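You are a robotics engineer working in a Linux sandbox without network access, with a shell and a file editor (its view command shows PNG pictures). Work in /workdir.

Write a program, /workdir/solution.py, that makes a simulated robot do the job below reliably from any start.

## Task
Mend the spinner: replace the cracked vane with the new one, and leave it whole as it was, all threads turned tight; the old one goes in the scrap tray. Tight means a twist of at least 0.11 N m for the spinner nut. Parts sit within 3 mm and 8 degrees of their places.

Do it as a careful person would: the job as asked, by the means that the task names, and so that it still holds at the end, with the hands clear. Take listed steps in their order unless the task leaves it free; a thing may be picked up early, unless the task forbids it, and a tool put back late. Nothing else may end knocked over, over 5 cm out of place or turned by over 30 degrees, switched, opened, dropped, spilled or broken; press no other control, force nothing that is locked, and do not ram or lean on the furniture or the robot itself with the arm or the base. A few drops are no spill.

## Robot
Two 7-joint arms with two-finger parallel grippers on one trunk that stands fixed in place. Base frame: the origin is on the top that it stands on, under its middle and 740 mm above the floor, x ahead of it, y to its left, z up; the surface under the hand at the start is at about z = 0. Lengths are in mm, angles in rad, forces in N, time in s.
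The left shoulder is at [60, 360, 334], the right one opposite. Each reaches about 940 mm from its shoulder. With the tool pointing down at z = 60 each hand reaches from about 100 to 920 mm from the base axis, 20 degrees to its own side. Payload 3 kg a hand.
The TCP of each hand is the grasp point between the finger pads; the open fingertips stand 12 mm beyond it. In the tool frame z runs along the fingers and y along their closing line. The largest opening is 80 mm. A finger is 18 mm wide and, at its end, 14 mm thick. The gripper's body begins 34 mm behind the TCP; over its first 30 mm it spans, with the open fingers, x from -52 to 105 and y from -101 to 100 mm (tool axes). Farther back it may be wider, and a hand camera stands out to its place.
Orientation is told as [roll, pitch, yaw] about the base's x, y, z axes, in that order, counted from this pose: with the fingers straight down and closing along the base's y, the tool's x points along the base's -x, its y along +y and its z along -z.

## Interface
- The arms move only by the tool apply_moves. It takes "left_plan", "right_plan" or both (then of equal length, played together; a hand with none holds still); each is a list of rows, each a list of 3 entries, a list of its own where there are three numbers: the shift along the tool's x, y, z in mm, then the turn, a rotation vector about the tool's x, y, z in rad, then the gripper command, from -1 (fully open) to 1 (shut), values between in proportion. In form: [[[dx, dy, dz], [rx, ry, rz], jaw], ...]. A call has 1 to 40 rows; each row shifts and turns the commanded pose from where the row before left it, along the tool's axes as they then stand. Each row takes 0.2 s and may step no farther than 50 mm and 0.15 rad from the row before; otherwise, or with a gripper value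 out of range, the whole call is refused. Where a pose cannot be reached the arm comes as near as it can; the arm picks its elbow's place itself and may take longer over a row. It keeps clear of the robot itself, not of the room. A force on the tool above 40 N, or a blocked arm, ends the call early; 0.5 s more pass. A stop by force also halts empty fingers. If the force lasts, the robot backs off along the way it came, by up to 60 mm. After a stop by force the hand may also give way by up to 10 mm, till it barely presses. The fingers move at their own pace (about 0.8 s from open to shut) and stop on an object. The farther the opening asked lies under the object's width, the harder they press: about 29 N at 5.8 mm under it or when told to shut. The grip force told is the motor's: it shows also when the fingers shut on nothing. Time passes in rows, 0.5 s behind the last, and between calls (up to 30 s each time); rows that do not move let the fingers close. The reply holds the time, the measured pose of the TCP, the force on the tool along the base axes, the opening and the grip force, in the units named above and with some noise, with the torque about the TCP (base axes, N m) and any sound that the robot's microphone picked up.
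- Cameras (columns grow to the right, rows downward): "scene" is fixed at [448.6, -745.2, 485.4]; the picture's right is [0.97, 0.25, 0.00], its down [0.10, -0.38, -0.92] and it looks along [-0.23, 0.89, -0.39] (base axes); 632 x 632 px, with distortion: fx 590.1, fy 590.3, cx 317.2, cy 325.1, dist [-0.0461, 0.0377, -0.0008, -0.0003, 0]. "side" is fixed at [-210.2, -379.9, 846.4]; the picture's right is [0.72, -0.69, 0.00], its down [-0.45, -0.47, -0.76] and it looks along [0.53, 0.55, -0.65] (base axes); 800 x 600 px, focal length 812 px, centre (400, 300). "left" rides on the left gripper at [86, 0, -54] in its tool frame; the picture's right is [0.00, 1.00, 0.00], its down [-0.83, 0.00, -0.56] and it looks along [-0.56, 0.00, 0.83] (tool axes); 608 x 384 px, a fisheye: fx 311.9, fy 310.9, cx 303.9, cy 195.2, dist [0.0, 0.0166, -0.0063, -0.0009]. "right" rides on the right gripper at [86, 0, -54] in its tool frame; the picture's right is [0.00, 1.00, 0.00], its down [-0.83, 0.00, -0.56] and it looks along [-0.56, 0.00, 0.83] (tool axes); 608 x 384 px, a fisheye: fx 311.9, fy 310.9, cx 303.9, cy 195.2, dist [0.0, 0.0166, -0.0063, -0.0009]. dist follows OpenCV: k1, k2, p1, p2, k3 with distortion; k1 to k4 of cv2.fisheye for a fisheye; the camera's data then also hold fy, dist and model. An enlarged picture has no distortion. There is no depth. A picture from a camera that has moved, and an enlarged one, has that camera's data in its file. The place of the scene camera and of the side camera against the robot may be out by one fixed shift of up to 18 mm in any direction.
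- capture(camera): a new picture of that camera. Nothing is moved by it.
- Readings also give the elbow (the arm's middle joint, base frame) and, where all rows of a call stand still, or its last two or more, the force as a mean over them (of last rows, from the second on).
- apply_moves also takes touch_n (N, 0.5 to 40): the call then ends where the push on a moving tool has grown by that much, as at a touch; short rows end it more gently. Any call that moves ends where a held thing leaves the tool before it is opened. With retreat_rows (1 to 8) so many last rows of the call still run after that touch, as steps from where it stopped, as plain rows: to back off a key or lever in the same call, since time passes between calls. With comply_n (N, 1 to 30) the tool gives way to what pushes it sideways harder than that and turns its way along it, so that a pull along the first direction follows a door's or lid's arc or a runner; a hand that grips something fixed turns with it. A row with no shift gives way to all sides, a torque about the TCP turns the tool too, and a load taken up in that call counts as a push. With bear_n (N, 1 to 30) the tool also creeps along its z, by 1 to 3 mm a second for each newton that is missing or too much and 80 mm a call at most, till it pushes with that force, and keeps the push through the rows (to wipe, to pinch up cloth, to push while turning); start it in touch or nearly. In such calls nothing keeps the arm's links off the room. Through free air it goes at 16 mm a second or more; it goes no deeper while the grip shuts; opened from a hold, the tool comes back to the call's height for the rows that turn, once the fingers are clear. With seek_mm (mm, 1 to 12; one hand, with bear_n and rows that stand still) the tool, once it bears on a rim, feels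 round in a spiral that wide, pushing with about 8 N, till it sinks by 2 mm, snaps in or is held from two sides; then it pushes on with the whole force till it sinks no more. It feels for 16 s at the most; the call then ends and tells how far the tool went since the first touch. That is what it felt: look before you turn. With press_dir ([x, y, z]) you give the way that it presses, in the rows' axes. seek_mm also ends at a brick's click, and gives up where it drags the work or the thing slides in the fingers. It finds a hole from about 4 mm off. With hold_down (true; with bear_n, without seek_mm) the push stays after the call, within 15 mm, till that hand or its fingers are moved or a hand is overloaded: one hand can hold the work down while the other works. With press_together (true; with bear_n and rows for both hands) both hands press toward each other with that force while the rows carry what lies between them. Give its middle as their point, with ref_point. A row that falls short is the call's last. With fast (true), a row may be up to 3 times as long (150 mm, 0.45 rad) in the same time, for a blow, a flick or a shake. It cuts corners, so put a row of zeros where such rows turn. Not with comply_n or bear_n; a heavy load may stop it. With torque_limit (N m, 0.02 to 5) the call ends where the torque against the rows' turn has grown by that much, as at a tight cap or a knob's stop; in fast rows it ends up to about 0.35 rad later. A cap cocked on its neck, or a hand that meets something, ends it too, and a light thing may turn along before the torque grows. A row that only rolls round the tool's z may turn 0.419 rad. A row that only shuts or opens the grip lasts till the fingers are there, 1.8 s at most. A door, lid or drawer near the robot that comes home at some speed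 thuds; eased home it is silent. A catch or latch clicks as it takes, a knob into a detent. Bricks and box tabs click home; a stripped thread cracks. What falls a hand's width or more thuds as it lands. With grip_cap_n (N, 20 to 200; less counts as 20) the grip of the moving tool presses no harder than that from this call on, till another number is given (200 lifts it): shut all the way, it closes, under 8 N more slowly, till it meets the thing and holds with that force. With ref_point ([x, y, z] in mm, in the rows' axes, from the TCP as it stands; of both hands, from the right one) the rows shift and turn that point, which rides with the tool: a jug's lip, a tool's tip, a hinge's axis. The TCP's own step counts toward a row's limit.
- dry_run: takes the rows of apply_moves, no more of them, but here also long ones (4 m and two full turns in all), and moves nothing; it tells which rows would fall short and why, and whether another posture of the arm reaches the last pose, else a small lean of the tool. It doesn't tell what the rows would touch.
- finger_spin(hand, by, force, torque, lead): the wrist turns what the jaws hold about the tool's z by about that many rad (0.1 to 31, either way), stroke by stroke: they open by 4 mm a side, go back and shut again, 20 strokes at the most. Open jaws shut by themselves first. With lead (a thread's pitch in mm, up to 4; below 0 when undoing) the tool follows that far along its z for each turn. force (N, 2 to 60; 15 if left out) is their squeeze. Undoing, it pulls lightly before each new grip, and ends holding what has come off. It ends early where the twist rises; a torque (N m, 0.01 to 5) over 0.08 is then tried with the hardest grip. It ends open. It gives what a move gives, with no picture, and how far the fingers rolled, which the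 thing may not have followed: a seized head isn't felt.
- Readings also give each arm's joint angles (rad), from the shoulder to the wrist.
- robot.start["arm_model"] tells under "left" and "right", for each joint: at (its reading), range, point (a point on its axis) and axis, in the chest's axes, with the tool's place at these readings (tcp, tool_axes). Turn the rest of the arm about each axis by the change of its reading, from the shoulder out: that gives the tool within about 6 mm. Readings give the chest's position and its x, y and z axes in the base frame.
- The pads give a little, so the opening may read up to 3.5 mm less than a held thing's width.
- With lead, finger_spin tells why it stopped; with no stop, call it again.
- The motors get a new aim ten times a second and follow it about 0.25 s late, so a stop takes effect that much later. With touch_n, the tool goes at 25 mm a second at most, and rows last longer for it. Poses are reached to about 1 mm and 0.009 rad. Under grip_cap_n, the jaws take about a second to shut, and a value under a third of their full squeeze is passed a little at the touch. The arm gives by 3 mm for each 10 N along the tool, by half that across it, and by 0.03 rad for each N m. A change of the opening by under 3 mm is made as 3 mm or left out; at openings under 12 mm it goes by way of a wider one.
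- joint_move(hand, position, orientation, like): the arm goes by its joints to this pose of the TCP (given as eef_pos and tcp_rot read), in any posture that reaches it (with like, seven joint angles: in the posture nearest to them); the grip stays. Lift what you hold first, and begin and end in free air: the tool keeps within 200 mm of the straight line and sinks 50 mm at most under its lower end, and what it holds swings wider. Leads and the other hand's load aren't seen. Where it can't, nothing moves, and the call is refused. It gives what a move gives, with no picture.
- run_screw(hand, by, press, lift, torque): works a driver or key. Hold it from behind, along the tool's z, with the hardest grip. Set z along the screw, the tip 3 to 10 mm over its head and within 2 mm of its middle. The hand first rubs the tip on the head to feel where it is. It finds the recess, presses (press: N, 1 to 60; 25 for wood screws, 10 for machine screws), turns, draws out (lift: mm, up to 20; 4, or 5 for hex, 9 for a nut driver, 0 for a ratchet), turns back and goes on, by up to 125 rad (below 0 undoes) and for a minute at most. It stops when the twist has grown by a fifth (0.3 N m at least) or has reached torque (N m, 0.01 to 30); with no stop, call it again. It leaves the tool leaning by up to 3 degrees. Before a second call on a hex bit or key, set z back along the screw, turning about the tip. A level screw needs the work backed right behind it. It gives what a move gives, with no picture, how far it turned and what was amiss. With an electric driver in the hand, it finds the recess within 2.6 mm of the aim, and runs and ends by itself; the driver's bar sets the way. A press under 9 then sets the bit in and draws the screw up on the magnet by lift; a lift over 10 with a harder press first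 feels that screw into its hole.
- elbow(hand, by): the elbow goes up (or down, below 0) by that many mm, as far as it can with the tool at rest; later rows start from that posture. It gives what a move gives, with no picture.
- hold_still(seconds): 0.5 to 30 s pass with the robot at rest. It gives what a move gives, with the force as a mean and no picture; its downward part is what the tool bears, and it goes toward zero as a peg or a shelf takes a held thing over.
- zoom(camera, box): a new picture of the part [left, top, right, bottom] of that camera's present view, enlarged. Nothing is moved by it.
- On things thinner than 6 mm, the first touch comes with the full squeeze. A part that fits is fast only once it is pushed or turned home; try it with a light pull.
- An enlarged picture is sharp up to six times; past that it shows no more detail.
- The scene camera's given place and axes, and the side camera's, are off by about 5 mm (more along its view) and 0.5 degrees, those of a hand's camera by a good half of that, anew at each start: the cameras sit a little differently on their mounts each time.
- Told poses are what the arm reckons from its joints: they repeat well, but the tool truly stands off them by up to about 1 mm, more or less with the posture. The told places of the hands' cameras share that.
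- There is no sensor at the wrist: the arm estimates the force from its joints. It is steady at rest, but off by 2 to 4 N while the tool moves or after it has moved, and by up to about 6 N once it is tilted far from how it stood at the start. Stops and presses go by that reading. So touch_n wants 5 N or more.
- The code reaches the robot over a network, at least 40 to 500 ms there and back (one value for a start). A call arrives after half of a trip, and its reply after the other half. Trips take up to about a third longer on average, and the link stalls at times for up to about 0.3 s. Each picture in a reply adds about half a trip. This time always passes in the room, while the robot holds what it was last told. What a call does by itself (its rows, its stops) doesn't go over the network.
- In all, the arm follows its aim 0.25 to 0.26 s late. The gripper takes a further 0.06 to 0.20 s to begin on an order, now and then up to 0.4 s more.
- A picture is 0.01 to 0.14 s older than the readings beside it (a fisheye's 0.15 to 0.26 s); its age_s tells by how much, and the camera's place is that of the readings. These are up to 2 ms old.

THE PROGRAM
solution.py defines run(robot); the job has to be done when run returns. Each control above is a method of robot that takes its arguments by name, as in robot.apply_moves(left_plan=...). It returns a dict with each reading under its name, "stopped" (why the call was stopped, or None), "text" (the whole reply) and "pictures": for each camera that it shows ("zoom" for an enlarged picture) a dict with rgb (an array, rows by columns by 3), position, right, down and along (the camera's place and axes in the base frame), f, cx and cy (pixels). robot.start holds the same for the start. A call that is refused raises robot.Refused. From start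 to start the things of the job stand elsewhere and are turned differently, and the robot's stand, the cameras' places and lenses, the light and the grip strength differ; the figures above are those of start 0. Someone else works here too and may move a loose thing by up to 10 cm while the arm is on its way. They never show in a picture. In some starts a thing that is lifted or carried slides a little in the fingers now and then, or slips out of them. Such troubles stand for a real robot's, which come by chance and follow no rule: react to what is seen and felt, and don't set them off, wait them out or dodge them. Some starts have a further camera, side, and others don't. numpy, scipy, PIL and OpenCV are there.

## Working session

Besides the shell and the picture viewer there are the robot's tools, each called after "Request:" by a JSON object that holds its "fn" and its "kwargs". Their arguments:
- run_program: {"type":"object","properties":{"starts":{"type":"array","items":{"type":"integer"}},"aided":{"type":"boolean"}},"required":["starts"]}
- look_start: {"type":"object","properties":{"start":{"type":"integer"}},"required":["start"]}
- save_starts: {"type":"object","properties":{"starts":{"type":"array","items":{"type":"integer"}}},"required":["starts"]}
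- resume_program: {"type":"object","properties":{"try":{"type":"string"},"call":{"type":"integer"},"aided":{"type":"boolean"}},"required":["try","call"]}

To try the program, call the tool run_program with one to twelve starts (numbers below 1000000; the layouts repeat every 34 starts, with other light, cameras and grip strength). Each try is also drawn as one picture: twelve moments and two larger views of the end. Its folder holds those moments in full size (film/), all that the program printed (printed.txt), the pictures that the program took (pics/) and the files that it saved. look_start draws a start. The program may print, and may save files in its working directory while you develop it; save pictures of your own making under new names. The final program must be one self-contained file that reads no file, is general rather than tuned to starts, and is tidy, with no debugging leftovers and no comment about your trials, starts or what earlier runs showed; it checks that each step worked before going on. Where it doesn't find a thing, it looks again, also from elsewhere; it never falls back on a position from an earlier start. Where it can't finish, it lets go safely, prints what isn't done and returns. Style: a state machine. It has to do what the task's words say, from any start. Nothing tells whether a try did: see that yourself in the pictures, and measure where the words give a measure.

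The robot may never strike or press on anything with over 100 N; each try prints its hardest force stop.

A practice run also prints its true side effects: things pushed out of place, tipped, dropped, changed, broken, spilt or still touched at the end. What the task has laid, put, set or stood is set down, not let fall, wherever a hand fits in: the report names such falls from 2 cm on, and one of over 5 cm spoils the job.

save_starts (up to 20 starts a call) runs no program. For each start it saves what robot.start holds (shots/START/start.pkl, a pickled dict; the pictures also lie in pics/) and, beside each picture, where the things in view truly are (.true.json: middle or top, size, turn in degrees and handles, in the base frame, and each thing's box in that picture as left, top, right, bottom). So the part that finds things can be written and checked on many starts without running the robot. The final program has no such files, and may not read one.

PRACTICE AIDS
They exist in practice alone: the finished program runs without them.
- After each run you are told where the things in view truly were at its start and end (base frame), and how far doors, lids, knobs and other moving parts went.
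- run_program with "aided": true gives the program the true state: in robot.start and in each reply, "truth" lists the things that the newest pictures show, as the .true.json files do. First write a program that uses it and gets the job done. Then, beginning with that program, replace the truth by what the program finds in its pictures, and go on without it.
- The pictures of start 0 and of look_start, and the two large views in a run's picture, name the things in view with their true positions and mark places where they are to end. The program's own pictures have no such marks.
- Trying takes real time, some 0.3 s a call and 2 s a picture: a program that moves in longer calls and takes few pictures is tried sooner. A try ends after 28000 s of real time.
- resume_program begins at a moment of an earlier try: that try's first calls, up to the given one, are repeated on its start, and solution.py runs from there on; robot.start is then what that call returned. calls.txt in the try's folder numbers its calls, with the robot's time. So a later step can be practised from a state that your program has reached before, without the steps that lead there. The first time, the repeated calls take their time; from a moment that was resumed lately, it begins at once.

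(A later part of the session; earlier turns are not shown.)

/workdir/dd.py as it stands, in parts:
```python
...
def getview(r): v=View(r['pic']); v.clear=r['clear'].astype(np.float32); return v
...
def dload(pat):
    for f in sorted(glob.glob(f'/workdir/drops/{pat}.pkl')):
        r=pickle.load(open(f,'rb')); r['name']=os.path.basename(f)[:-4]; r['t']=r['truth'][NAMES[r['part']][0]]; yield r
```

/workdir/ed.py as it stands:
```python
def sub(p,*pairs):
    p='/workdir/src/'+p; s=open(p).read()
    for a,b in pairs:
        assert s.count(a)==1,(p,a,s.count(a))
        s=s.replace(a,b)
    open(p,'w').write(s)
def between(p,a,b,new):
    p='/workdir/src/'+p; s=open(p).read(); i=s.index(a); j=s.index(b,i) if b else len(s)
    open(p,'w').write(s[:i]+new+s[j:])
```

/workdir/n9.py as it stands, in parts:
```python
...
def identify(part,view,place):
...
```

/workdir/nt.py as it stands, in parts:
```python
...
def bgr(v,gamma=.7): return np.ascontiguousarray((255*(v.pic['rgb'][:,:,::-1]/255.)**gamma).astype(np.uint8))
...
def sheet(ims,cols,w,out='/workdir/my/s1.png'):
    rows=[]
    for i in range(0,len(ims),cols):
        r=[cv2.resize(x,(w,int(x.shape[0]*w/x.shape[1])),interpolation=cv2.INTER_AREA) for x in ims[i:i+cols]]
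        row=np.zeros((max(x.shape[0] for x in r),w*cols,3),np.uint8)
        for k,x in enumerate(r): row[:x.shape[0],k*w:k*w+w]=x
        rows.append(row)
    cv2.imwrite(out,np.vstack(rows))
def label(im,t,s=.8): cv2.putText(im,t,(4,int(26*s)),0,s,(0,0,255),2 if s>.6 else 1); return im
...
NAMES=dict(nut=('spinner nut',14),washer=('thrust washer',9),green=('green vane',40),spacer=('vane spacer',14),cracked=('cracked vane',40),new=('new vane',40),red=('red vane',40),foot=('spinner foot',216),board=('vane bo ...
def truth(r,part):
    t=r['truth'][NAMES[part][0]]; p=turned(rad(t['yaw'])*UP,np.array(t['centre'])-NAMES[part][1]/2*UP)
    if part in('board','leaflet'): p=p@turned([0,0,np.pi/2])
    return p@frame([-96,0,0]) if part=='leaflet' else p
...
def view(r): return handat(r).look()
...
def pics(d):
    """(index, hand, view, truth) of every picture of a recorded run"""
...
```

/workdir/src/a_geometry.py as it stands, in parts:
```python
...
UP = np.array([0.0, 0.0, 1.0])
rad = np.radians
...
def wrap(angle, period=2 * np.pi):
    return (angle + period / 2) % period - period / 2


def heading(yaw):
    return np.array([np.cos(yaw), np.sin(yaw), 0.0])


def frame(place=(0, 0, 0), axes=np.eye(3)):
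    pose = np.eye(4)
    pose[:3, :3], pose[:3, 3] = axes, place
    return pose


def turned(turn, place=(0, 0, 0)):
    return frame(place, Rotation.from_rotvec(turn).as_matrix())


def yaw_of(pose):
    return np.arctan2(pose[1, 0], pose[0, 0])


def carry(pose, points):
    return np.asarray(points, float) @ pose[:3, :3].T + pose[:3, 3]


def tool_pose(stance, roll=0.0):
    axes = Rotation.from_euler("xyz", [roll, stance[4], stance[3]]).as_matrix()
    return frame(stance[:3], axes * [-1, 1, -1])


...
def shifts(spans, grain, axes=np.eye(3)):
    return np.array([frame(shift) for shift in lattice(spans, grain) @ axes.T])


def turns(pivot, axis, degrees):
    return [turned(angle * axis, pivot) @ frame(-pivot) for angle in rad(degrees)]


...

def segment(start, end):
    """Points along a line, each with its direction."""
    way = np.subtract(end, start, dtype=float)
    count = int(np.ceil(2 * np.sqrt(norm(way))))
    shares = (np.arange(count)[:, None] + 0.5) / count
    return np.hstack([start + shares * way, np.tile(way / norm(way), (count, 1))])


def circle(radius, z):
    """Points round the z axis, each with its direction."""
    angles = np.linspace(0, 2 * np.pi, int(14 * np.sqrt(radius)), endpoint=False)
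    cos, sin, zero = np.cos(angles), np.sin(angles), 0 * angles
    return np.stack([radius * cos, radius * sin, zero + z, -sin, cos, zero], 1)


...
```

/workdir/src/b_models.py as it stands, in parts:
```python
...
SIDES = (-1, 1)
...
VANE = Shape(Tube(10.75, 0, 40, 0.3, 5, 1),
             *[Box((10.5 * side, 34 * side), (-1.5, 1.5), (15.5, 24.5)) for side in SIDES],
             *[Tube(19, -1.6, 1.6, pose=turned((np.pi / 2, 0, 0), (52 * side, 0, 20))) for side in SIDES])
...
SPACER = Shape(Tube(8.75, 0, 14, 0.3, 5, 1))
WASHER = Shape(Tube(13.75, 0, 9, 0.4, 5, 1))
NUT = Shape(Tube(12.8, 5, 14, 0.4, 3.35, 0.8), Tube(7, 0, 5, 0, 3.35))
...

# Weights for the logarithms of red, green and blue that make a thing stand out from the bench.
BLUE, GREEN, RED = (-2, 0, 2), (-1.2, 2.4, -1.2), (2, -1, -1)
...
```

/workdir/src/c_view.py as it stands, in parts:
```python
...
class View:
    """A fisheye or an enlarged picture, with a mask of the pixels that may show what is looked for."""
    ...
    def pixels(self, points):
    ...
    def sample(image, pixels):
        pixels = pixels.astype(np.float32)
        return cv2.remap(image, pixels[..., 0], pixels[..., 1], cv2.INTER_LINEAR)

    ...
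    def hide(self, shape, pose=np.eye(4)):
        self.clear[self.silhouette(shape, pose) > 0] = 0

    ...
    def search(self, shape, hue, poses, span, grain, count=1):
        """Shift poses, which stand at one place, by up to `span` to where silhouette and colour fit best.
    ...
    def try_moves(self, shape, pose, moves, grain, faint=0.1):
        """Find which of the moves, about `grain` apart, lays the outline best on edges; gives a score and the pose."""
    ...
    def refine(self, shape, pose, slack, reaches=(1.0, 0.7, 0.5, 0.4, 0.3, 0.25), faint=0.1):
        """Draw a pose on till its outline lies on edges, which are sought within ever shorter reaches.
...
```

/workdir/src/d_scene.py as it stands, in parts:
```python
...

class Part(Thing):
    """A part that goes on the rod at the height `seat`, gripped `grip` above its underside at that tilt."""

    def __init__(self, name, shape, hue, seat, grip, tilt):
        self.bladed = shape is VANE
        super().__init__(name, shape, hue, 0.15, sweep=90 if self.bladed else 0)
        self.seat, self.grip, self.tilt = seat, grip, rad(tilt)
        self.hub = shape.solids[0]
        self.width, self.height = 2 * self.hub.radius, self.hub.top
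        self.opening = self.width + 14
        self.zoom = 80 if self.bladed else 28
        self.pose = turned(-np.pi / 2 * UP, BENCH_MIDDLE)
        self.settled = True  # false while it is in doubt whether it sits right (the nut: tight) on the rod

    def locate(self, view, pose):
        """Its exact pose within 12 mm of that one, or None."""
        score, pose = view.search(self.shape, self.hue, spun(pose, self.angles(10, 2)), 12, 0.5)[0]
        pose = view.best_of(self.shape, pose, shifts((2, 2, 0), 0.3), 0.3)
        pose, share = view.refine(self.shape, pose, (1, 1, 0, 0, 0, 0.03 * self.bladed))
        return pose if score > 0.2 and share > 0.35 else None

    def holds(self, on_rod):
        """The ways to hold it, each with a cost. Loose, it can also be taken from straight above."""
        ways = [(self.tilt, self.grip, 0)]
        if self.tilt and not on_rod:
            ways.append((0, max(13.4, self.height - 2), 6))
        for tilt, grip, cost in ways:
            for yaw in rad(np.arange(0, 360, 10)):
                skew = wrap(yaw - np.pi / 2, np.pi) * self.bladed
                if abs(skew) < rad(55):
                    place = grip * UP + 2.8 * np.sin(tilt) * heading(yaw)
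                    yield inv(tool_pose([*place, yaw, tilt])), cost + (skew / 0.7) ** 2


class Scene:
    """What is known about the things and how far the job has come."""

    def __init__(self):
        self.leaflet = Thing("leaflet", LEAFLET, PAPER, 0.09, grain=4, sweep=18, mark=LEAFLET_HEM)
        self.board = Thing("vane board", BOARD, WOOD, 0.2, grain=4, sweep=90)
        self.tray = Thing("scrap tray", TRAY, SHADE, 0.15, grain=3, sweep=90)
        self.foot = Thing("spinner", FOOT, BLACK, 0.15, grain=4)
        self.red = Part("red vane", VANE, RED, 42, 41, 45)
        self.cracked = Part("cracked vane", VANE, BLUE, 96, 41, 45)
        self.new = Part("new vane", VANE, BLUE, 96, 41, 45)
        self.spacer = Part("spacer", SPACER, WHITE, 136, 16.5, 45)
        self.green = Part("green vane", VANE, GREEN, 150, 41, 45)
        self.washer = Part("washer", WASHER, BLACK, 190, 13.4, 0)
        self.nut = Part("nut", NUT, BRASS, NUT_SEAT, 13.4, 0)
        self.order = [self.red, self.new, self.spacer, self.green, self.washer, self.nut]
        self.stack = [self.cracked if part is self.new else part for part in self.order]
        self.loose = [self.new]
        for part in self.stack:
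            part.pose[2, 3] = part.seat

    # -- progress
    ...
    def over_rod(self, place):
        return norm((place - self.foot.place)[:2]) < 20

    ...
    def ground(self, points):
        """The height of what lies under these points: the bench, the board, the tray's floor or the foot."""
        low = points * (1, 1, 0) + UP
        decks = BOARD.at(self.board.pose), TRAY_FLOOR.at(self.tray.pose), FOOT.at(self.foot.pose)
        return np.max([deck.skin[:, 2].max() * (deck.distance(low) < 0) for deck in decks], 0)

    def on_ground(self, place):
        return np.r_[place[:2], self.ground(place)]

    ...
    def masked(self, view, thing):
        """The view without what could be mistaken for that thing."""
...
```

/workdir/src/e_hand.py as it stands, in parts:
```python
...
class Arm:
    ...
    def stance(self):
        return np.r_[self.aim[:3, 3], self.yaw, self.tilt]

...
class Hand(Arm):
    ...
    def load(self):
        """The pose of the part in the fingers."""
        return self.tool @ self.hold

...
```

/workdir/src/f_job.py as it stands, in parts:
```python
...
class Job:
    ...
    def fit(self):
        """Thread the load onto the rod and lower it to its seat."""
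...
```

View /workdir/my/s1.png

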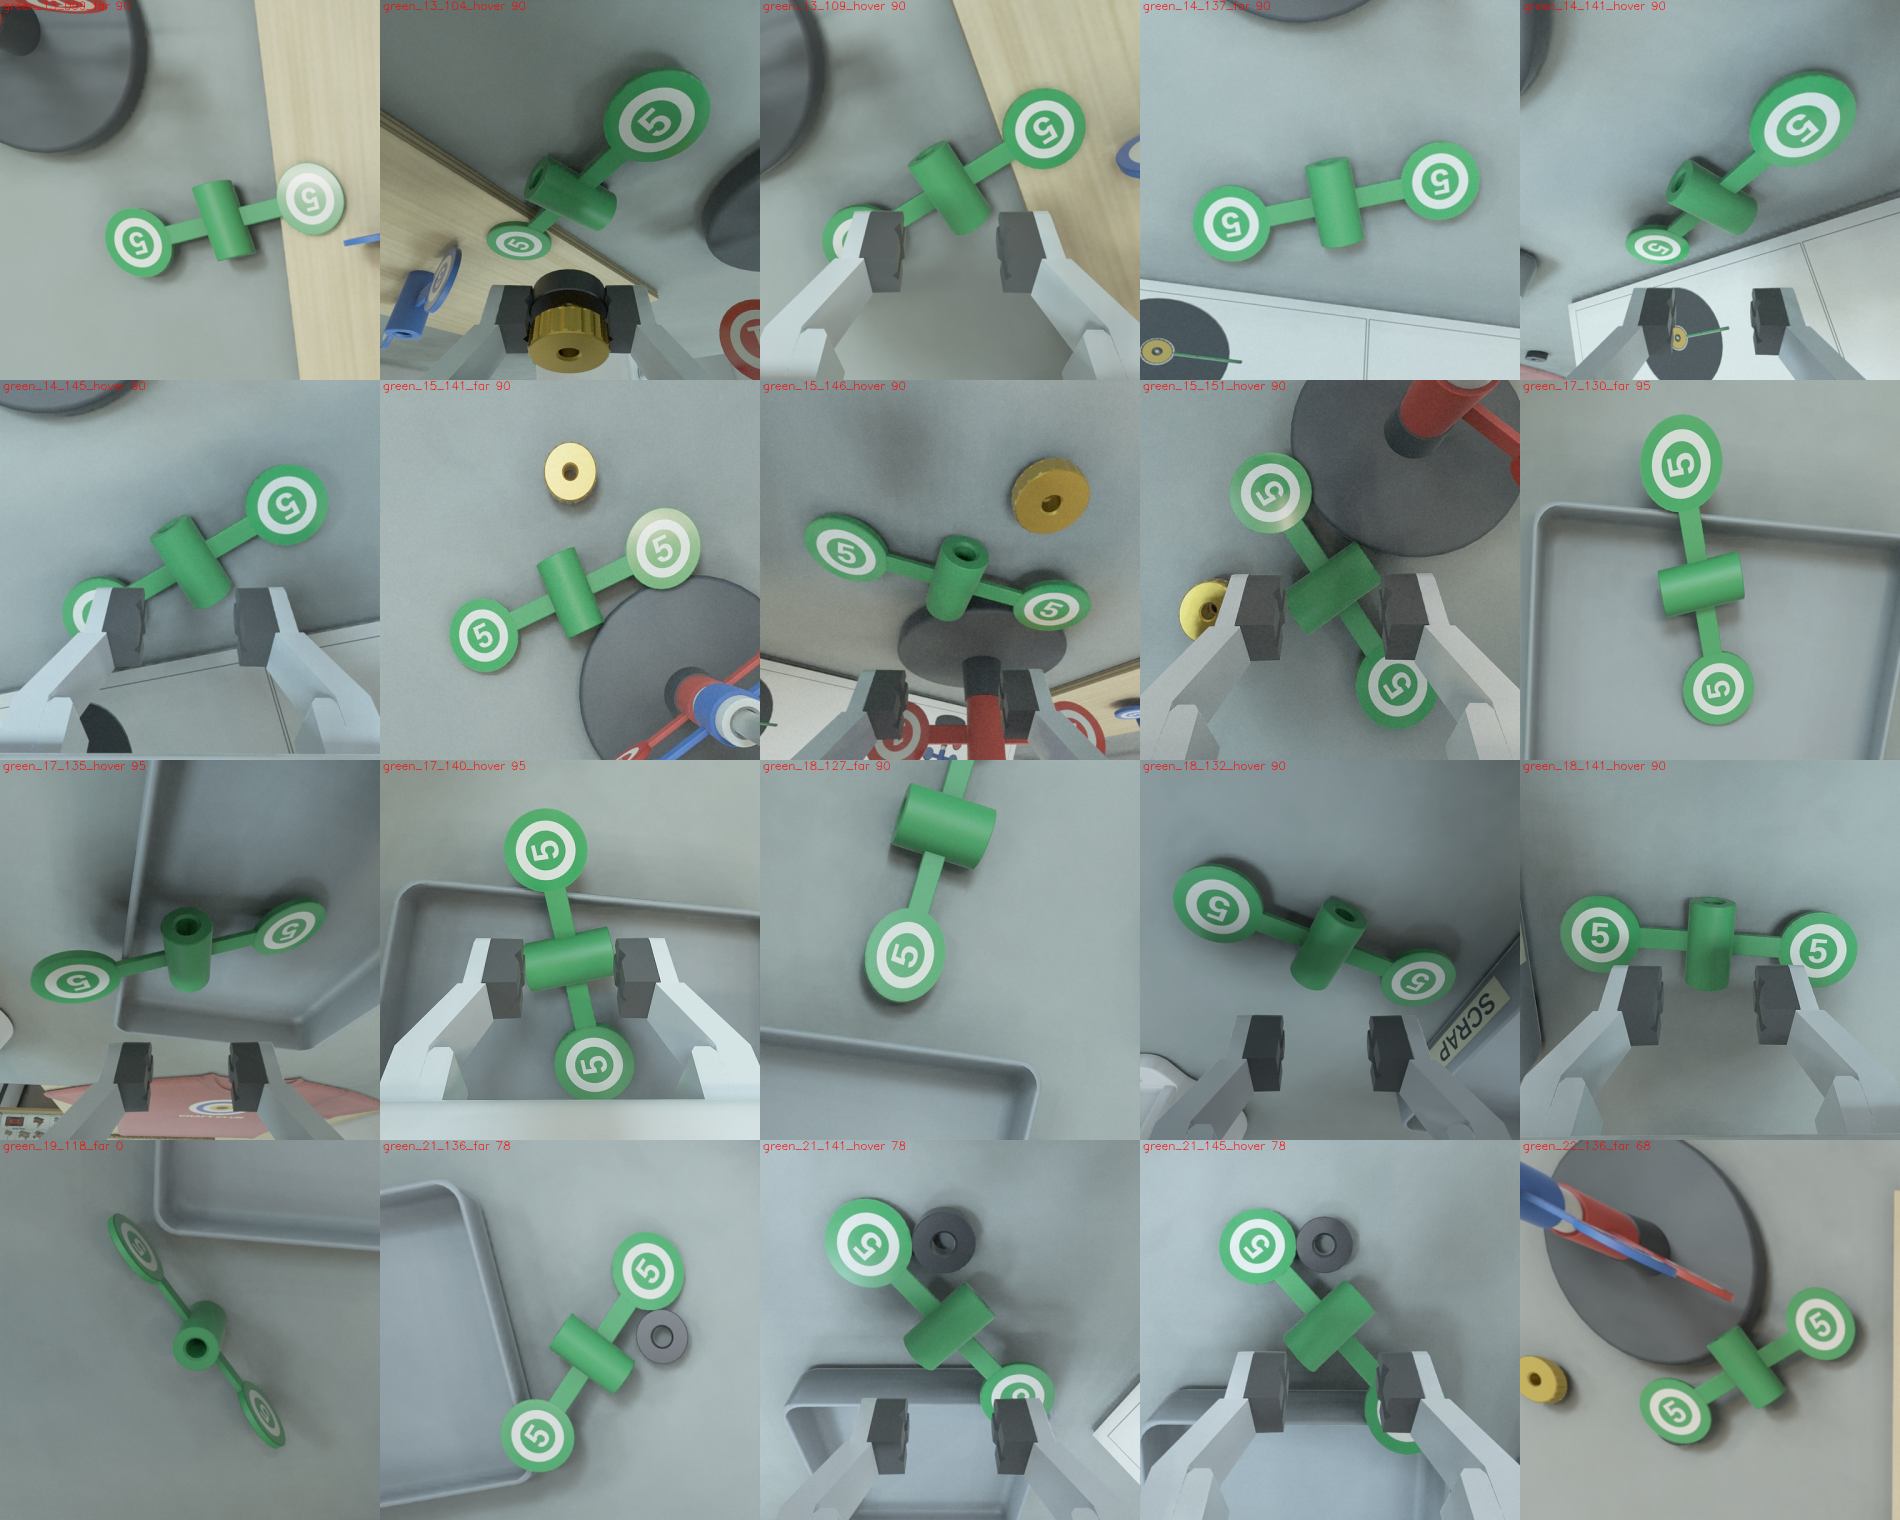

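```bash
cd /workdir; rm -f my/s1.png; cat > n11.py <<'E'
from n9 import *
rng=np.random.default_rng(0); out=[]
for r in dload('[gn][re][ew]*_*'):
    t=r['t']; c=np.array(t['centre'])
    if r['tag']=='tile' or c[2]>60 or c[2]<0: continue
    sc=Scene(); part=getattr(sc,r['part'])
    for k in('board','tray','foot'): getattr(sc,k).pose=truth(r,k)*1 if NAMES[k][0] in r['truth'] else frame((2000,0,0))
    sc.tray.pose[2,3]=0
    v=getview(r); sh,s,p=identify(part,v,sc.on_ground(c))[0]
    out.append((r['name'],t['tilt'],p,sh))
pickle.dump(out,open('my/vposes.pkl','wb'))
E
python3 n11.py; cat > n12.py <<'E'
from dd import *
ims=[]
for name,tilt,p,sh in pickle.load(open('my/vposes.pkl','rb')):
    r=next(dload(name)); v=getview(r); eye=carry(inv(p),v.eye); face=np.sign(eye[1])
    steps=np.arange(-12,12.1,.25); xs,zs=np.meshgrid(steps,-steps)
    for side in SIDES:
        pts=np.dstack([52*side-face*xs,0*xs+1.6*face,20+zs]); px=v.pixels(carry(p,pts))
        im=v.sample(bgr(v),px); ray=eye-(52*side,0,20)
        ims.append(label(cv2.resize(im,(120,120)),f"{abs(ray[1])/norm(ray):.2f} {v.sample(v.clear,px).mean():.1f}",.4))
sheet(ims,16,110)
E
python3 n12.py
```

```text
(no output)
```

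View /workdir/my/s1.png

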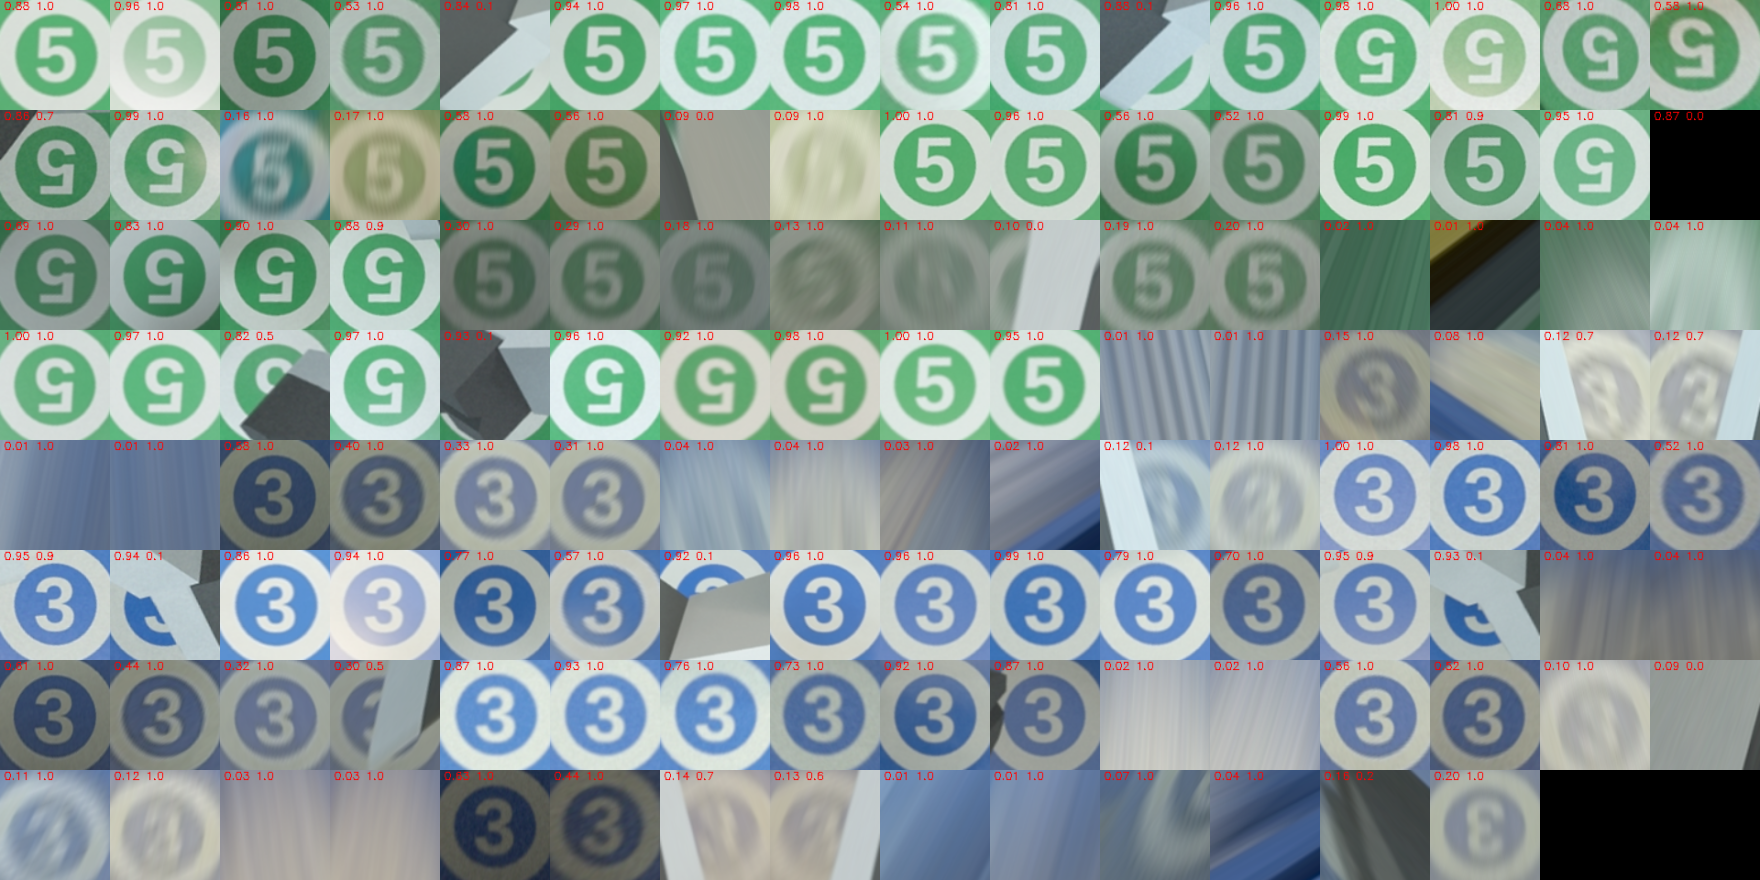

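```bash
cd /workdir; cat > n13.py <<'E'
from dd import *
def glyph(text,font,th):
    canvas=np.zeros((200,200),np.uint8); cv2.putText(canvas,text,(40,160),font,5,255,th)
    x,y,w,h=cv2.boundingRect(canvas)
    return np.float32(cv2.resize(np.pad(canvas[y:y+h,x:x+w],8),(38,53),interpolation=cv2.INTER_AREA))
def strokes(text):
    P={'5':[(3,5),(-2.4,5),(-3,-.2),(-1,1),(1,1),(2.7,0),(3.1,-2.3),(2.2,-4.4),(0,-5.1),(-2,-4.6),(-3.1,-3)],
       '3':[(-2.8,3.2),(-1.8,4.8),(0,5.1),(2,4.6),(2.6,2.8),(1.8,1),(-.5,.3),(2,-.4),(3.1,-2.4),(2.2,-4.5),(0,-5.1),(-2,-4.6),(-3.1,-3)]}[text]
    c=np.zeros((53,39),np.uint8); cv2.polylines(c,[np.int32(8*(np.array(P)*(4,-4)+(19,26)))],False,255,8,cv2.LINE_AA,3); return np.float32(c)
print(cv2.__version__)
res={}
for name,tilt,p,sh in pickle.load(open('my/vposes.pkl','rb')):
    r=next(dload(name)); v=getview(r); eye=carry(inv(p),v.eye); face=np.sign(eye[1])
    steps=np.arange(-8,8.1,.25); xs,zs=np.meshgrid(steps,-steps); d='5' if r['part']=='green' else '3'
    for side in SIDES:
        pts=np.dstack([52*side-face*xs,0*xs+1.6*face,20+zs]); px=v.pixels(carry(p,pts))
        im=v.sample(v.log,px).sum(-1); ray=eye-(52*side,0,20); row=[]
        for g in (glyph(d,0,18),glyph(d,2,14),strokes(d)):
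            row+=[cv2.matchTemplate(im,t,cv2.TM_CCOEFF_NORMED).max() for t in (g,g[::-1,::-1].copy())]
        res.setdefault(d,[]).append([abs(ray[1])/norm(ray),v.sample(v.clear,px).mean(),*row])
for d,a in res.items():
    a=np.array(a)
    for k in(2,4,6):
        good=(a[:,0]>.28)&(a[:,1]>.99); hi=a[:,k:k+2].max(1); m=np.abs(a[:,k]-a[:,k+1])
        print(d,k,'best',np.percentile(hi[good],[0,10,50]).round(2),'margin',np.percentile(m[good],[0,10,50]).round(2),'disagree',(np.sign(a[good,k]-a[good,k+1])!=np.sign(a[good,6]-a[good,7])).sum())
    print(a[~good][:,[0,1,6,7]].round(2)[a[~good][:,6:8].max(1)>.5])
E
python3 n13.py
```

```text
4.12.0
5 2 best [0.58 0.79 0.81] margin [0.22 0.26 0.29] disagree 0
5 4 best [0.56 0.81 0.83] margin [0.2  0.25 0.28] disagree 0
5 6 best [0.69 0.87 0.91] margin [0.17 0.22 0.25] disagree 0
[[0.86 0.85 0.64 0.89]
 [0.16 1.   0.77 0.63]
 [0.17 1.   0.77 0.64]
 [0.09 1.   0.6  0.53]
 [0.88 0.98 0.64 0.9 ]
 [0.18 1.   0.85 0.66]
 [0.13 1.   0.61 0.48]
 [0.11 1.   0.56 0.43]
 [0.19 1.   0.86 0.69]
 [0.2  1.   0.86 0.69]]
3 2 best [0.61 0.64 0.66] margin [0.2  0.25 0.28] disagree 0
3 4 best [0.63 0.66 0.68] margin [0.2  0.24 0.26] disagree 0
3 6 best [0.87 0.89 0.92] margin [0.28 0.31 0.32] disagree 0
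[[0.15 1.   0.84 0.44]
 [0.12 1.   0.67 0.4 ]
 [0.95 0.96 0.9  0.58]
 [0.1  1.   0.57 0.23]
 [0.11 1.   0.53 0.38]
 [0.12 1.   0.66 0.34]
 [0.14 0.78 0.55 0.17]
 [0.2  1.   0.53 0.87]]
```

```bash
cd /workdir; rm -rf old/src3; cp -r src old/src3; cat > p1.py <<'E'
from ed import *
sub('a_geometry.py',('''def segment(start, end):''','''def upended(pose, height):
    """The pose of a part of that height when its top and its underside have changed places."""
    return pose @ turned((np.pi, 0, 0), height * UP)


def segment(start, end):'''))
sub('b_models.py',('''# Weights for the logarithms''','''# The figures on the vanes' paddles, as lines round the paddle's middle.
THREE = [(-2.8, 3.2), (-1.8, 4.8), (0, 5.1), (2, 4.6), (2.6, 2.8), (1.8, 1), (-0.5, 0.3), (2, -0.4), (3.1, -2.4),
         (2.2, -4.5), (0, -5.1), (-2, -4.6), (-3.1, -3)]
FIVE = [(3, 5), (-2.4, 5), (-3, -0.2), (-1, 1), (1, 1), (2.7, 0), *THREE[-5:]]

# How parts come to rest: by how many degrees the axis leans and, for a vane, the blades slope.
RESTS = {VANE: [(0, 0), (90, 0), (90, -18), (90, 18)], NUT: [(0, 0), (41, 0), (90, 0), (180, 0)],
         SPACER: [(0, 0), (90, 0)], WASHER: [(0, 0), (90, 0)]}

# Weights for the logarithms'''))
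between('d_scene.py','class Part(Thing):','class Scene:','''class Part(Thing):
    """A part that goes on the rod at the height `seat` and is held there at that tilt."""

    def __init__(self, name, shape, hue, seat, tilt, figure=None):
        self.bladed = shape is VANE
        super().__init__(name, shape, hue, 0.15, sweep=90 if self.bladed else 0)
        self.seat, self.tilt, self.figure = seat, rad(tilt), figure
        self.reversible = shape is not NUT and not figure
        self.hub = shape.solids[0]
        self.width, self.height = 2 * self.hub.radius, self.hub.top
        self.opening = self.width + 14
        self.zoom = 85 if self.bladed else 30
        self.pose = self.pose @ frame(seat * UP)
        self.settled = True  # false while it is in doubt whether it sits right (the nut: tight) on the rod
        self.tumbled = False  # true while it is in doubt which way up it stands

    @property
    def middle(self):
        return carry(self.pose, self.height / 2 * UP)

    def rested(self, pose, place):
        """The pose shifted so that the part lies on that place."""
        low = carry(pose, self.shape.skin)[:, 2].min()
        return frame(place - (*carry(pose, self.height / 2 * UP)[:2], low)) @ pose

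    def rests(self, place):
        """All the poses in which it can lie on that place, in groups that differ in their heading only."""
        for lean, slope in RESTS[self.shape]:
            pose = self.rested(turned((0, rad(slope), 0)) @ turned((rad(lean), 0, 0)), place)
            yaws = np.arange(0, 180, 4) if self.bladed else np.arange(0, 360, 15) if lean % 180 else [0]
            yield [turn @ pose for turn in turns(place, UP, yaws)]

    def candidates(self, view, centre, span):
        """The places within `span` of the centre where it may lie, by its colour."""
        poses = [pose for group in list(self.rests(centre))[:1 + self.bladed] for pose in group[::3]]
        found = view.search(self.shape, self.hue, poses, span, self.grain, 4)
        return [carry(pose, self.height / 2 * UP) for score, pose in found if score > self.least]

    def locate(self, view, groups):
        """Its exact pose, within some 10 mm of one in these groups, or None."""
        if self.bladed:
            guesses = [view.search(VANE, self.hue, group, 25, 1)[0] for group in groups]
            slack, reaches = (4, 4, 4, 0.2, 0.1, 0.1), (5, 4, 3, 3, 2, 2, 1.5, 1, 0.7, 0.5, 0.4)
        else:
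            guesses = [view.try_moves(self.shape, pose, shifts((9, 9, 0), 0.7), 0.7) for group in groups for pose in group]
            slack, reaches = (1.5, 1.5, 1.5, 0.08, 0.08, 0), (1.5, 1.2, 1, 0.7, 0.5, 0.4, 0.3)
        guesses.sort(key=lambda guess: -guess[0])
        pose, share = max((view.refine(self.shape, pose, slack, reaches) for _, pose in guesses[:4]), key=lambda fit: fit[1])
        colour, _ = view.search(self.shape, self.hue, [pose], 1, 1)[0]
        self.dbg = share, colour
        return pose if share > 0.4 else None

    def reading(self, view, pose):
        """Above 0 if the figures on the paddles read upright in that pose, below 0 if upside down, else 0."""
        line = np.int32(8 * (np.array(self.figure) * (4, -4) + (19, 26)))
        glyph = np.float32(cv2.polylines(np.zeros((53, 39), np.uint8), [line], False, 255, 8, cv2.LINE_AA, 3))
        face = np.sign(carry(inv(pose), view.eye)[1])
        across, down = np.meshgrid(*[np.arange(-8, 8.1, 0.25)] * 2)
        verdict = 0.0
        for side in SIDES:
            points = np.dstack([52 * side - face * across, 0 * across + 1.6 * face, 20 - down])
            patch = view.sample(view.log, view.pixels(carry(pose, points))).sum(-1)
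            fits = [cv2.matchTemplate(patch, way, cv2.TM_CCOEFF_NORMED).max() for way in (glyph, cv2.flip(glyph, -1))]
            verdict += (fits[0] - fits[1]) * (max(fits) > 0.7)
        return verdict

    def holds(self, on_rod):
        """The ways to take it by its upper end, closing across its axis: each a pose, a hold and a cost."""
        ways = [self.pose]
        if self.reversible and not on_rod:
            ways = [pose for pose in (self.pose, upended(self.pose, self.height)) if pose[2, 2] > -0.5]
        for pose in ways:
            axis = pose[:3, 2]
            along = self.height * (axis[2] > -0.5) if self.bladed else (self.hub.bottom + self.height) / 2
            floor = carry(pose, self.shape.skin)[:, 2].min()
            if abs(axis[2]) < 0.99:
                yaws = np.arctan2(axis[1], axis[0]) + rad([0, 180])
            else:
                yaws = yaw_of(pose) + rad(np.arange(0, 360, 10))
            for yaw in yaws:
                skew = wrap(yaw - yaw_of(pose) - np.pi / 2, np.pi) * self.bladed
                if axis[2] > 0.99 and abs(skew) > rad(55) or axis[2] < -0.99 and abs(skew) > 0.01:
                    continue
                for tilt in [self.tilt] if on_rod else rad([-25, -12, 0, 20, 45]):
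                    lean = np.sin(tilt)
                    place = carry(pose, along * UP) + 2.8 * lean * heading(yaw)
                    place[2] = max(place[2] + 4.2 * abs(lean) - 2, floor + 9.3 * abs(lean) + 12 * np.cos(tilt) + 1.4)
                    hold = inv(tool_pose([*place, yaw, tilt])) @ pose
                    yield pose, hold, (skew / 0.7) ** 2 + self.hindrance(hold)

    def hindrance(self, hold):
        """The cost of the extra handling that is needed when it is taken with that hold."""
        tilt = np.arctan2(hold[0, 2], -hold[2, 2])
        low, high = rad([-35, 70 if self.bladed else 50])
        return 6 * (abs(tilt - self.tilt) > rad(21)) + 10 * abs(tilt - np.clip(tilt, low, high))


''')
sub('d_scene.py',('''RED, 42, 41, 45)''','RED, 42, 45)'),('''"cracked vane", VANE, BLUE, 96, 41, 45)''','"cracked vane", VANE, BLUE, 96, 45)'),
('"new vane", VANE, BLUE, 96, 41, 45)','"new vane", VANE, BLUE, 96, 45, THREE)'),('136, 16.5, 45)','136, 45)'),('150, 41, 45)','150, 45, FIVE)'),('190, 13.4, 0)','190, 0)'),('NUT_SEAT, 13.4, 0)','NUT_SEAT, 0)'),
('''        for part in self.stack:
            part.pose[2, 3] = part.seat
''',''))
E
python3 p1.py; cat > n14.py <<'E'
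from dd import *
import sys
# identify on the drop pictures, true place and false places
rng=np.random.default_rng(0); R={}
for r in list(dload('*'))[int(sys.argv[1])::2]:
    t=r['t']; c=np.array(t['centre'])
    if r['tag']=='tile' or c[2]>60 or c[2]<0: continue
    sc=Scene(); part=getattr(sc,r['part'])
    for k in('board','tray','foot'): getattr(sc,k).pose=truth(r,k)*1 if NAMES[k][0] in r['truth'] else frame((2000,0,0))
    sc.tray.pose[2,3]=0
    v=getview(r); t0=time.time(); p=part.locate(v,part.rests(sc.on_ground(c+[*rng.uniform(-5,5,2),0]))); dt=time.time()-t0
    if p is None: print(r['name'],'none',part.dbg); continue
    lean=np.degrees(np.arccos(np.clip(p[2,2],-1,1))); tt=t['tilt']; m=carry(p,part.height/2*UP)
    dl=abs(lean-tt) if r['part']=='nut' else min(abs(lean-tt),abs(180-lean-tt)); e=m-c
    ray=m-v.eye; lift=sc.ground(m)-carry(p,part.shape.skin)[:,2].min(); e2=e+ray*lift/ray[2]
    R.setdefault((part.bladed and 'vane' or r['part'],r['tag']),[]).append([dl,*e,*e2,*part.dbg,dt])
    if dl>8 or norm(e2)>3: print(r['name'].ljust(26),tt,round(lean),e.round(1),e2.round(1),np.round(part.dbg,2))
    for k in ('nut','washer','spacer','green','new'):
        if k!=r['part'] and not(k=='new' and r['part']=='cracked') and rng.random()<.4:
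            o=getattr(sc,k); p=o.locate(v,o.rests(sc.on_ground(c+[*rng.uniform(-12,12,2),0]))); R.setdefault(('FALSE',k),[]).append([*o.dbg])
pickle.dump(R,open(f'my/n14_{sys.argv[1]}.pkl','wb'))
E
(python3 n14.py 0 > o1.txt 2>&1 & python3 n14.py 1 > o2.txt 2>&1; wait); cat o1.txt o2.txt; python3 -c "
import pickle,numpy as np
np.set_printoptions(suppress=True,linewidth=200)
A,B=[pickle.load(open(f'my/n14_{i}.pkl','rb')) for i in(0,1)]
for k in sorted({*A,*B}):
    a=np.array(A.get(k,[])+B.get(k,[]))
    if k[0]=='FALSE': print(k,len(a),a[np.argsort(-a[:,0])][:6].round(2).tolist(), a[:,1].max().round(2))
    else: print(k,len(a),'mean',a[:,:7].mean(0).round(1),'sd',a[:,:7].std(0).round(1),'sh',np.sort(a[:,7])[:3].round(2),'col',np.sort(a[:,8])[:4].round(2),'t',a[:,9].mean().round(1))
"
```

```text
cracked_17_187_far         0 0 [ 4.2 -0.2 -0.4] [ 4.  -0.2  0.1] [0.84 0.76]
cracked_18_194_far         90 89 [ 0.3 -2.3 -1.5] [ 0.4 -2.9  1.1] [0.82 0.48]
green_15_146_hover none (np.float64(0.3840909090909091), np.float32(0.64232385))
green_23_141_far           90 90 [-0.6  3.6 -0.8] [-0.6  3.5 -0.2] [0.78 0.72]
new_22_032_far             0 2 [2.9 0.9 0.9] [2.9 0.9 0.4] [0.52 0.84]
new_23_032_far             175 6 [-1.3  3.4 -1.8] [-1.2  4.3  1.2] [0.84 0.87]
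nut_19_071_far             180 1 [-5.5  0.7  0.3] [-5.3  0.7  0.1] [0.73 0.91]
spacer_23_169_far          0 1 [0.1 3.5 1.8] [-0.2  3.8  0.1] [0.53 0.47]
washer_14_105_far          0 1 [-0.1  3.4  1.3] [ 0.6  3.1 -0.2] [0.79 0.72]
washer_17_100_far          0 8 [ 3.7 -1.4  0.7] [ 3.8 -1.4  1.3] [0.95 0.25]
cracked_19_168_far         0 0 [2.2 2.7 1.2] [1.9 2.9 0.1] [0.63 0.51]
green_17_130_far           95 93 [ 3.3 -0.5 -3. ] [ 3.4 -0.6 -2. ] [0.78 0.75]
nut_12_080_far             0 1 [ 3.3  1.9 -0.8] [3.6 1.8 0.1] [0.79 0.81]
nut_17_071_far             0 1 [ 3.2 -1.4  1.5] [ 3.  -1.2  0.1] [0.85 0.87]
washer_18_099_far          0 1 [ 1.2 -3.9  2.5] [ 0.9 -2.9 -0.3] [0.87 0.66]
('FALSE', 'green') 49 [[1.0, 0.02], [0.75, 0.02], [0.72, 0.02], [0.68, 0.02], [0.55, 0.24], [0.5, 0.02]] 0.39
('FALSE', 'new') 49 [[0.94, 0.02], [0.92, 0.02], [0.88, 0.25], [0.87, 0.25], [0.85, 0.17], [0.84, 0.16]] 0.31
('FALSE', 'nut') 55 [[0.66, -0.04], [0.61, -0.02], [0.6, 0.07], [0.59, -0.0], [0.59, 0.01], [0.55, 0.0]] 0.12
('FALSE', 'spacer') 50 [[0.64, 0.08], [0.6, 0.0], [0.6, -0.0], [0.58, -0.07], [0.58, 0.15], [0.57, -0.0]] 0.46
('FALSE', 'washer') 53 [[0.79, 0.25], [0.64, 0.38], [0.63, 0.05], [0.62, 0.13], [0.61, -0.07], [0.6, 0.15]] 0.41
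('nut', 'far') 10 mean [19.1  0.5  0.1 -0.1  0.5  0.2  0.1] sd [53.3  2.3  1.5  1.3  2.3  1.4  0.1] sh [0.73 0.74 0.76] col [0.58 0.81 0.85 0.87] t 1.2
('nut', 'hover') 16 mean [ 0.8  0.1  0.2  1.2 -0.1  0.3  0.1] sd [0.6 0.6 0.4 0.4 0.8 0.5 0.1] sh [0.81 0.84 0.84] col [0.89 0.89 0.9  0.9 ] t 1.4
('spacer', 'far') 8 mean [ 0.3  1.2  0.3  1.7  1.3  0.5 -0. ] sd [0.2 1.1 1.5 0.5 1.  1.5 0.1] sh [0.52 0.53 0.56] col [0.47 0.48 0.48 0.5 ] t 0.5
('spacer', 'hover') 11 mean [ 0.5 -0.3 -0.1  1.7 -0.2 -0.2  0. ] sd [0.4 0.6 0.7 0.5 0.6 0.8 0.1] sh [0.74 0.8  0.81] col [0.28 0.31 0.31 0.32] t 0.6
('vane', 'far') 33 mean [ 0.7  1.2  0.5 -0.8  1.2  0.7  0.2] sd [0.9 1.2 1.4 1.1 1.2 1.5 0.7] sh [0.52 0.63 0.68] col [0.48 0.51 0.51 0.52] t 1.0
('vane', 'hover') 59 mean [ 0.6  0.4  0.4 -0.6  0.3  0.2  0.4] sd [0.8 0.9 1.1 0.8 0.7 0.8 0.6] sh [0.49 0.6  0.66] col [0.39 0.4  0.43 0.47] t 1.0
('washer', 'far') 9 mean [ 3.2  0.9 -0.   1.7  1.1  0.   0.4] sd [2.5 1.5 2.  0.8 1.4 1.7 0.6] sh [0.79 0.79 0.8 ] col [0.25 0.43 0.48 0.51] t 0.6
('washer', 'hover') 17 mean [ 0.7  0.1  0.1  0.6  0.2  0.3 -0.3] sd [0.8 0.7 0.5 0.3 0.8 0.6 0.3] sh [0.76 0.78 0.79] col [0.29 0.53 0.58 0.6 ] t 0.7
```

```bash
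cd /workdir; cat > n15.py <<'E'
from dd import *
import sys
# dataset of wide pictures with loose parts in plain sight
out=[]
for d in sorted(glob.glob('runs/01[45]_start*')):
    n=0
    for i,h,v,T in pics(d):
        if v.pic.get('model')!='fisheye' or h.stance[2]<240: continue
        if not all(NAMES[k][0] in T['truth'] for k in('foot','board','tray','leaflet')): continue
        n+=1
        if n>3 and n%2: out.append(dict(name=d[5:].replace('_start','_')+f'_{i}',pic=dict(v.pic,rgb=cv2.imencode('.png',v.pic['rgb'])[1]),clear=cv2.imencode('.png',np.uint8(v.clear))[1],truth=T['truth'],stance=h.stance,tool=h.tool))
pickle.dump(out,open('my/wide.pkl','wb')); print(len(out))
E
python3 n15.py; cat > wd.py <<'E'
from dd import *
def wide():
    for r in pickle.load(open('/workdir/my/wide.pkl','rb')):
        v=View(dict(r['pic'],rgb=cv2.imdecode(r['pic']['rgb'],1))); v.clear=np.float32(cv2.imdecode(r['clear'],0))
        sc=Scene(); sc.stack=[]; sc.loose=[]
        for k in('leaflet','board','tray','foot'): o=getattr(sc,k); o.pose=truth(r,k); o.pose[2,3]=0; o.score=1
        for k in('red','cracked','new','spacer','green','washer','nut'):
            if NAMES[k][0] not in r['truth']: continue
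            p=getattr(sc,k); p.pose=truth(r,k); p.score=1; p.t=r['truth'][NAMES[k][0]]; p.key=k
            if sc.over_rod(p.place) and abs(p.place[2]-p.seat)<7: sc.stack.append(p)
            elif -5<p.place[2]<15: sc.loose.append(p)
            else: v.hide(p.shape,p.pose)
        yield r,v,sc
E
cat > n16.py <<'E'
from wd import *
import sys
rng=np.random.default_rng(0); R={}
for n,(r,v,sc) in enumerate(wide()):
    if n%2!=int(sys.argv[1]): continue
    for p in sc.loose:
        if len(sys.argv)>2 and p.key not in sys.argv[2:]: continue
        m=sc.masked(v,p); c=np.array(p.t['centre']); px=m.pixels(c[None])
        if not(40<px[0,0]<570 and 20<px[0,1]<360) or m.sample(m.clear,m.pixels(carry(p.pose,p.shape.skin))[None]).mean()<.9 or norm((c-v.eye)[:2])>330: continue
        centre=sc.on_ground(c+[*rng.uniform(-120,120,2),0]); p.least=-1
        poses=[pose for group in list(p.rests(centre))[:1+p.bladed] for pose in group[::3]]
        f=m.search(p.shape,p.hue,poses,170,p.grain,6); d=[norm((carry(q,p.height/2*UP)-c)[:2]) for s,q in f]
        k=int(np.argmin(d)); hit=d[k]<(25 if p.bladed else 12)
        R.setdefault(p.key,[]).append([k if hit else 9,f[k][0] if hit else 0,d[k] if hit else 0,max(s for j,(s,q) in enumerate(f) if j!=k)])
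        if not hit or k>2: print(r['name'],p.key,k,round(d[k]),c,np.round([s for s,q in f],2))
for k,a in R.items():
    a=np.array(a); print(k,len(a),np.bincount(a[:,0].astype(int)),'score',np.percentile(a[a[:,0]<9,1],[0,10,50]).round(2),'dist',np.percentile(a[:,2],[50,90,100]).round(1),'false',np.percentile(a[:,3],[50,90,100]).round(2))
E
(python3 n16.py 0 > o1.txt 2>&1 & python3 n16.py 1 > o2.txt 2>&1; wait); cat o1.txt o2.txt
```

```text
167
014_10_144 spacer 0 13 [360. 270.  16.] [0.39 0.11 0.09 0.09 0.08 0.08]
015_17_161 washer 3 9 [236.  -2.   5.] [0.4  0.34 0.3  0.29 0.25 0.24]
new 25 [25] score [0.35 0.44 0.52] dist [3.5 5.8 8.1] false [0.22 0.3  0.34]
washer 18 [15  2  0  1] score [0.28 0.31 0.69] dist [ 3.2  8.6 10.7] false [0.34 0.39 0.4 ]
cracked 7 [7] score [0.41 0.41 0.48] dist [2.  5.8 8.7] false [0.22 0.24 0.25]
spacer 9 [7 0 1 0 0 0 0 0 0 1] score [0.24 0.27 0.32] dist [2.8 4.3 4.3] false [0.23 0.38 0.45]
green 9 [9] score [0.38 0.43 0.54] dist [2.1 5.4 6. ] false [0.24 0.27 0.27]
nut 24 [22  1  1] score [0.17 0.54 0.77] dist [1.7 4.5 6.3] false [0.19 0.31 0.73]
014_8_110 spacer 4 2 [360. 269.  16.] [0.39 0.35 0.27 0.25 0.24 0.21]
014_9_148 spacer 1 13 [360. 310.  16.] [0.46 0.45 0.41 0.19 0.18 0.15]
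015_23_164 spacer 5 67 [238. 105.   7.] [0.64 0.6  0.39 0.32 0.29 0.28]
new 28 [28] score [0.4  0.43 0.54] dist [3.1 6.3 8.9] false [0.22 0.3  0.33]
green 9 [9] score [0.45 0.48 0.51] dist [ 2.8  7.9 11.9] false [0.22 0.27 0.29]
cracked 4 [4] score [0.43 0.47 0.58] dist [4.  6.4 7. ] false [0.23 0.25 0.26]
spacer 11 [7 1 0 0 1 0 0 0 0 2] score [0.22 0.23 0.37] dist [ 2.2  8.  10.3] false [0.27 0.46 0.64]
washer 15 [15] score [0.29 0.34 0.69] dist [3.3 6.3 6.7] false [0.27 0.35 0.38]
nut 18 [18] score [0.26 0.57 0.77] dist [1.6 3.6 8. ] false [0.18 0.21 0.23]
```

```bash
cd /workdir; rm -f my/s1.png; cat > n17.py <<'E'
from wd import *
ims=[]
for r,v,sc in wide():
    p=sc.spacer
    if p not in sc.loose: continue
    m=sc.masked(v,p); c=np.array(p.t['centre']); px=m.pixels(c[None])
    if not(40<px[0,0]<570 and 20<px[0,1]<360) or m.sample(m.clear,m.pixels(carry(p.pose,p.shape.skin))[None]).mean()<.9 or norm((c-v.eye)[:2])>330: continue
    f=m.search(p.shape,p.hue,[p.pose],170,2,5); im=masked(m)
    for j,(s,q) in enumerate(f):
        u=m.pixels(carry(q,7*UP)).astype(int); cv2.circle(im,tuple(u),16,(0,0,255),1); cv2.putText(im,f'{s:.2f}',(u[0]+16,u[1]),0,.45,(0,0,255))
    cv2.circle(im,tuple(px[0].astype(int)),20,(0,255,0),1); ims.append(label(im,r['name'],.6))
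print(len(ims)); sheet(ims[::2][:9]+ims[-3:],3,608)
E
python3 n17.py
```

```text
20
```

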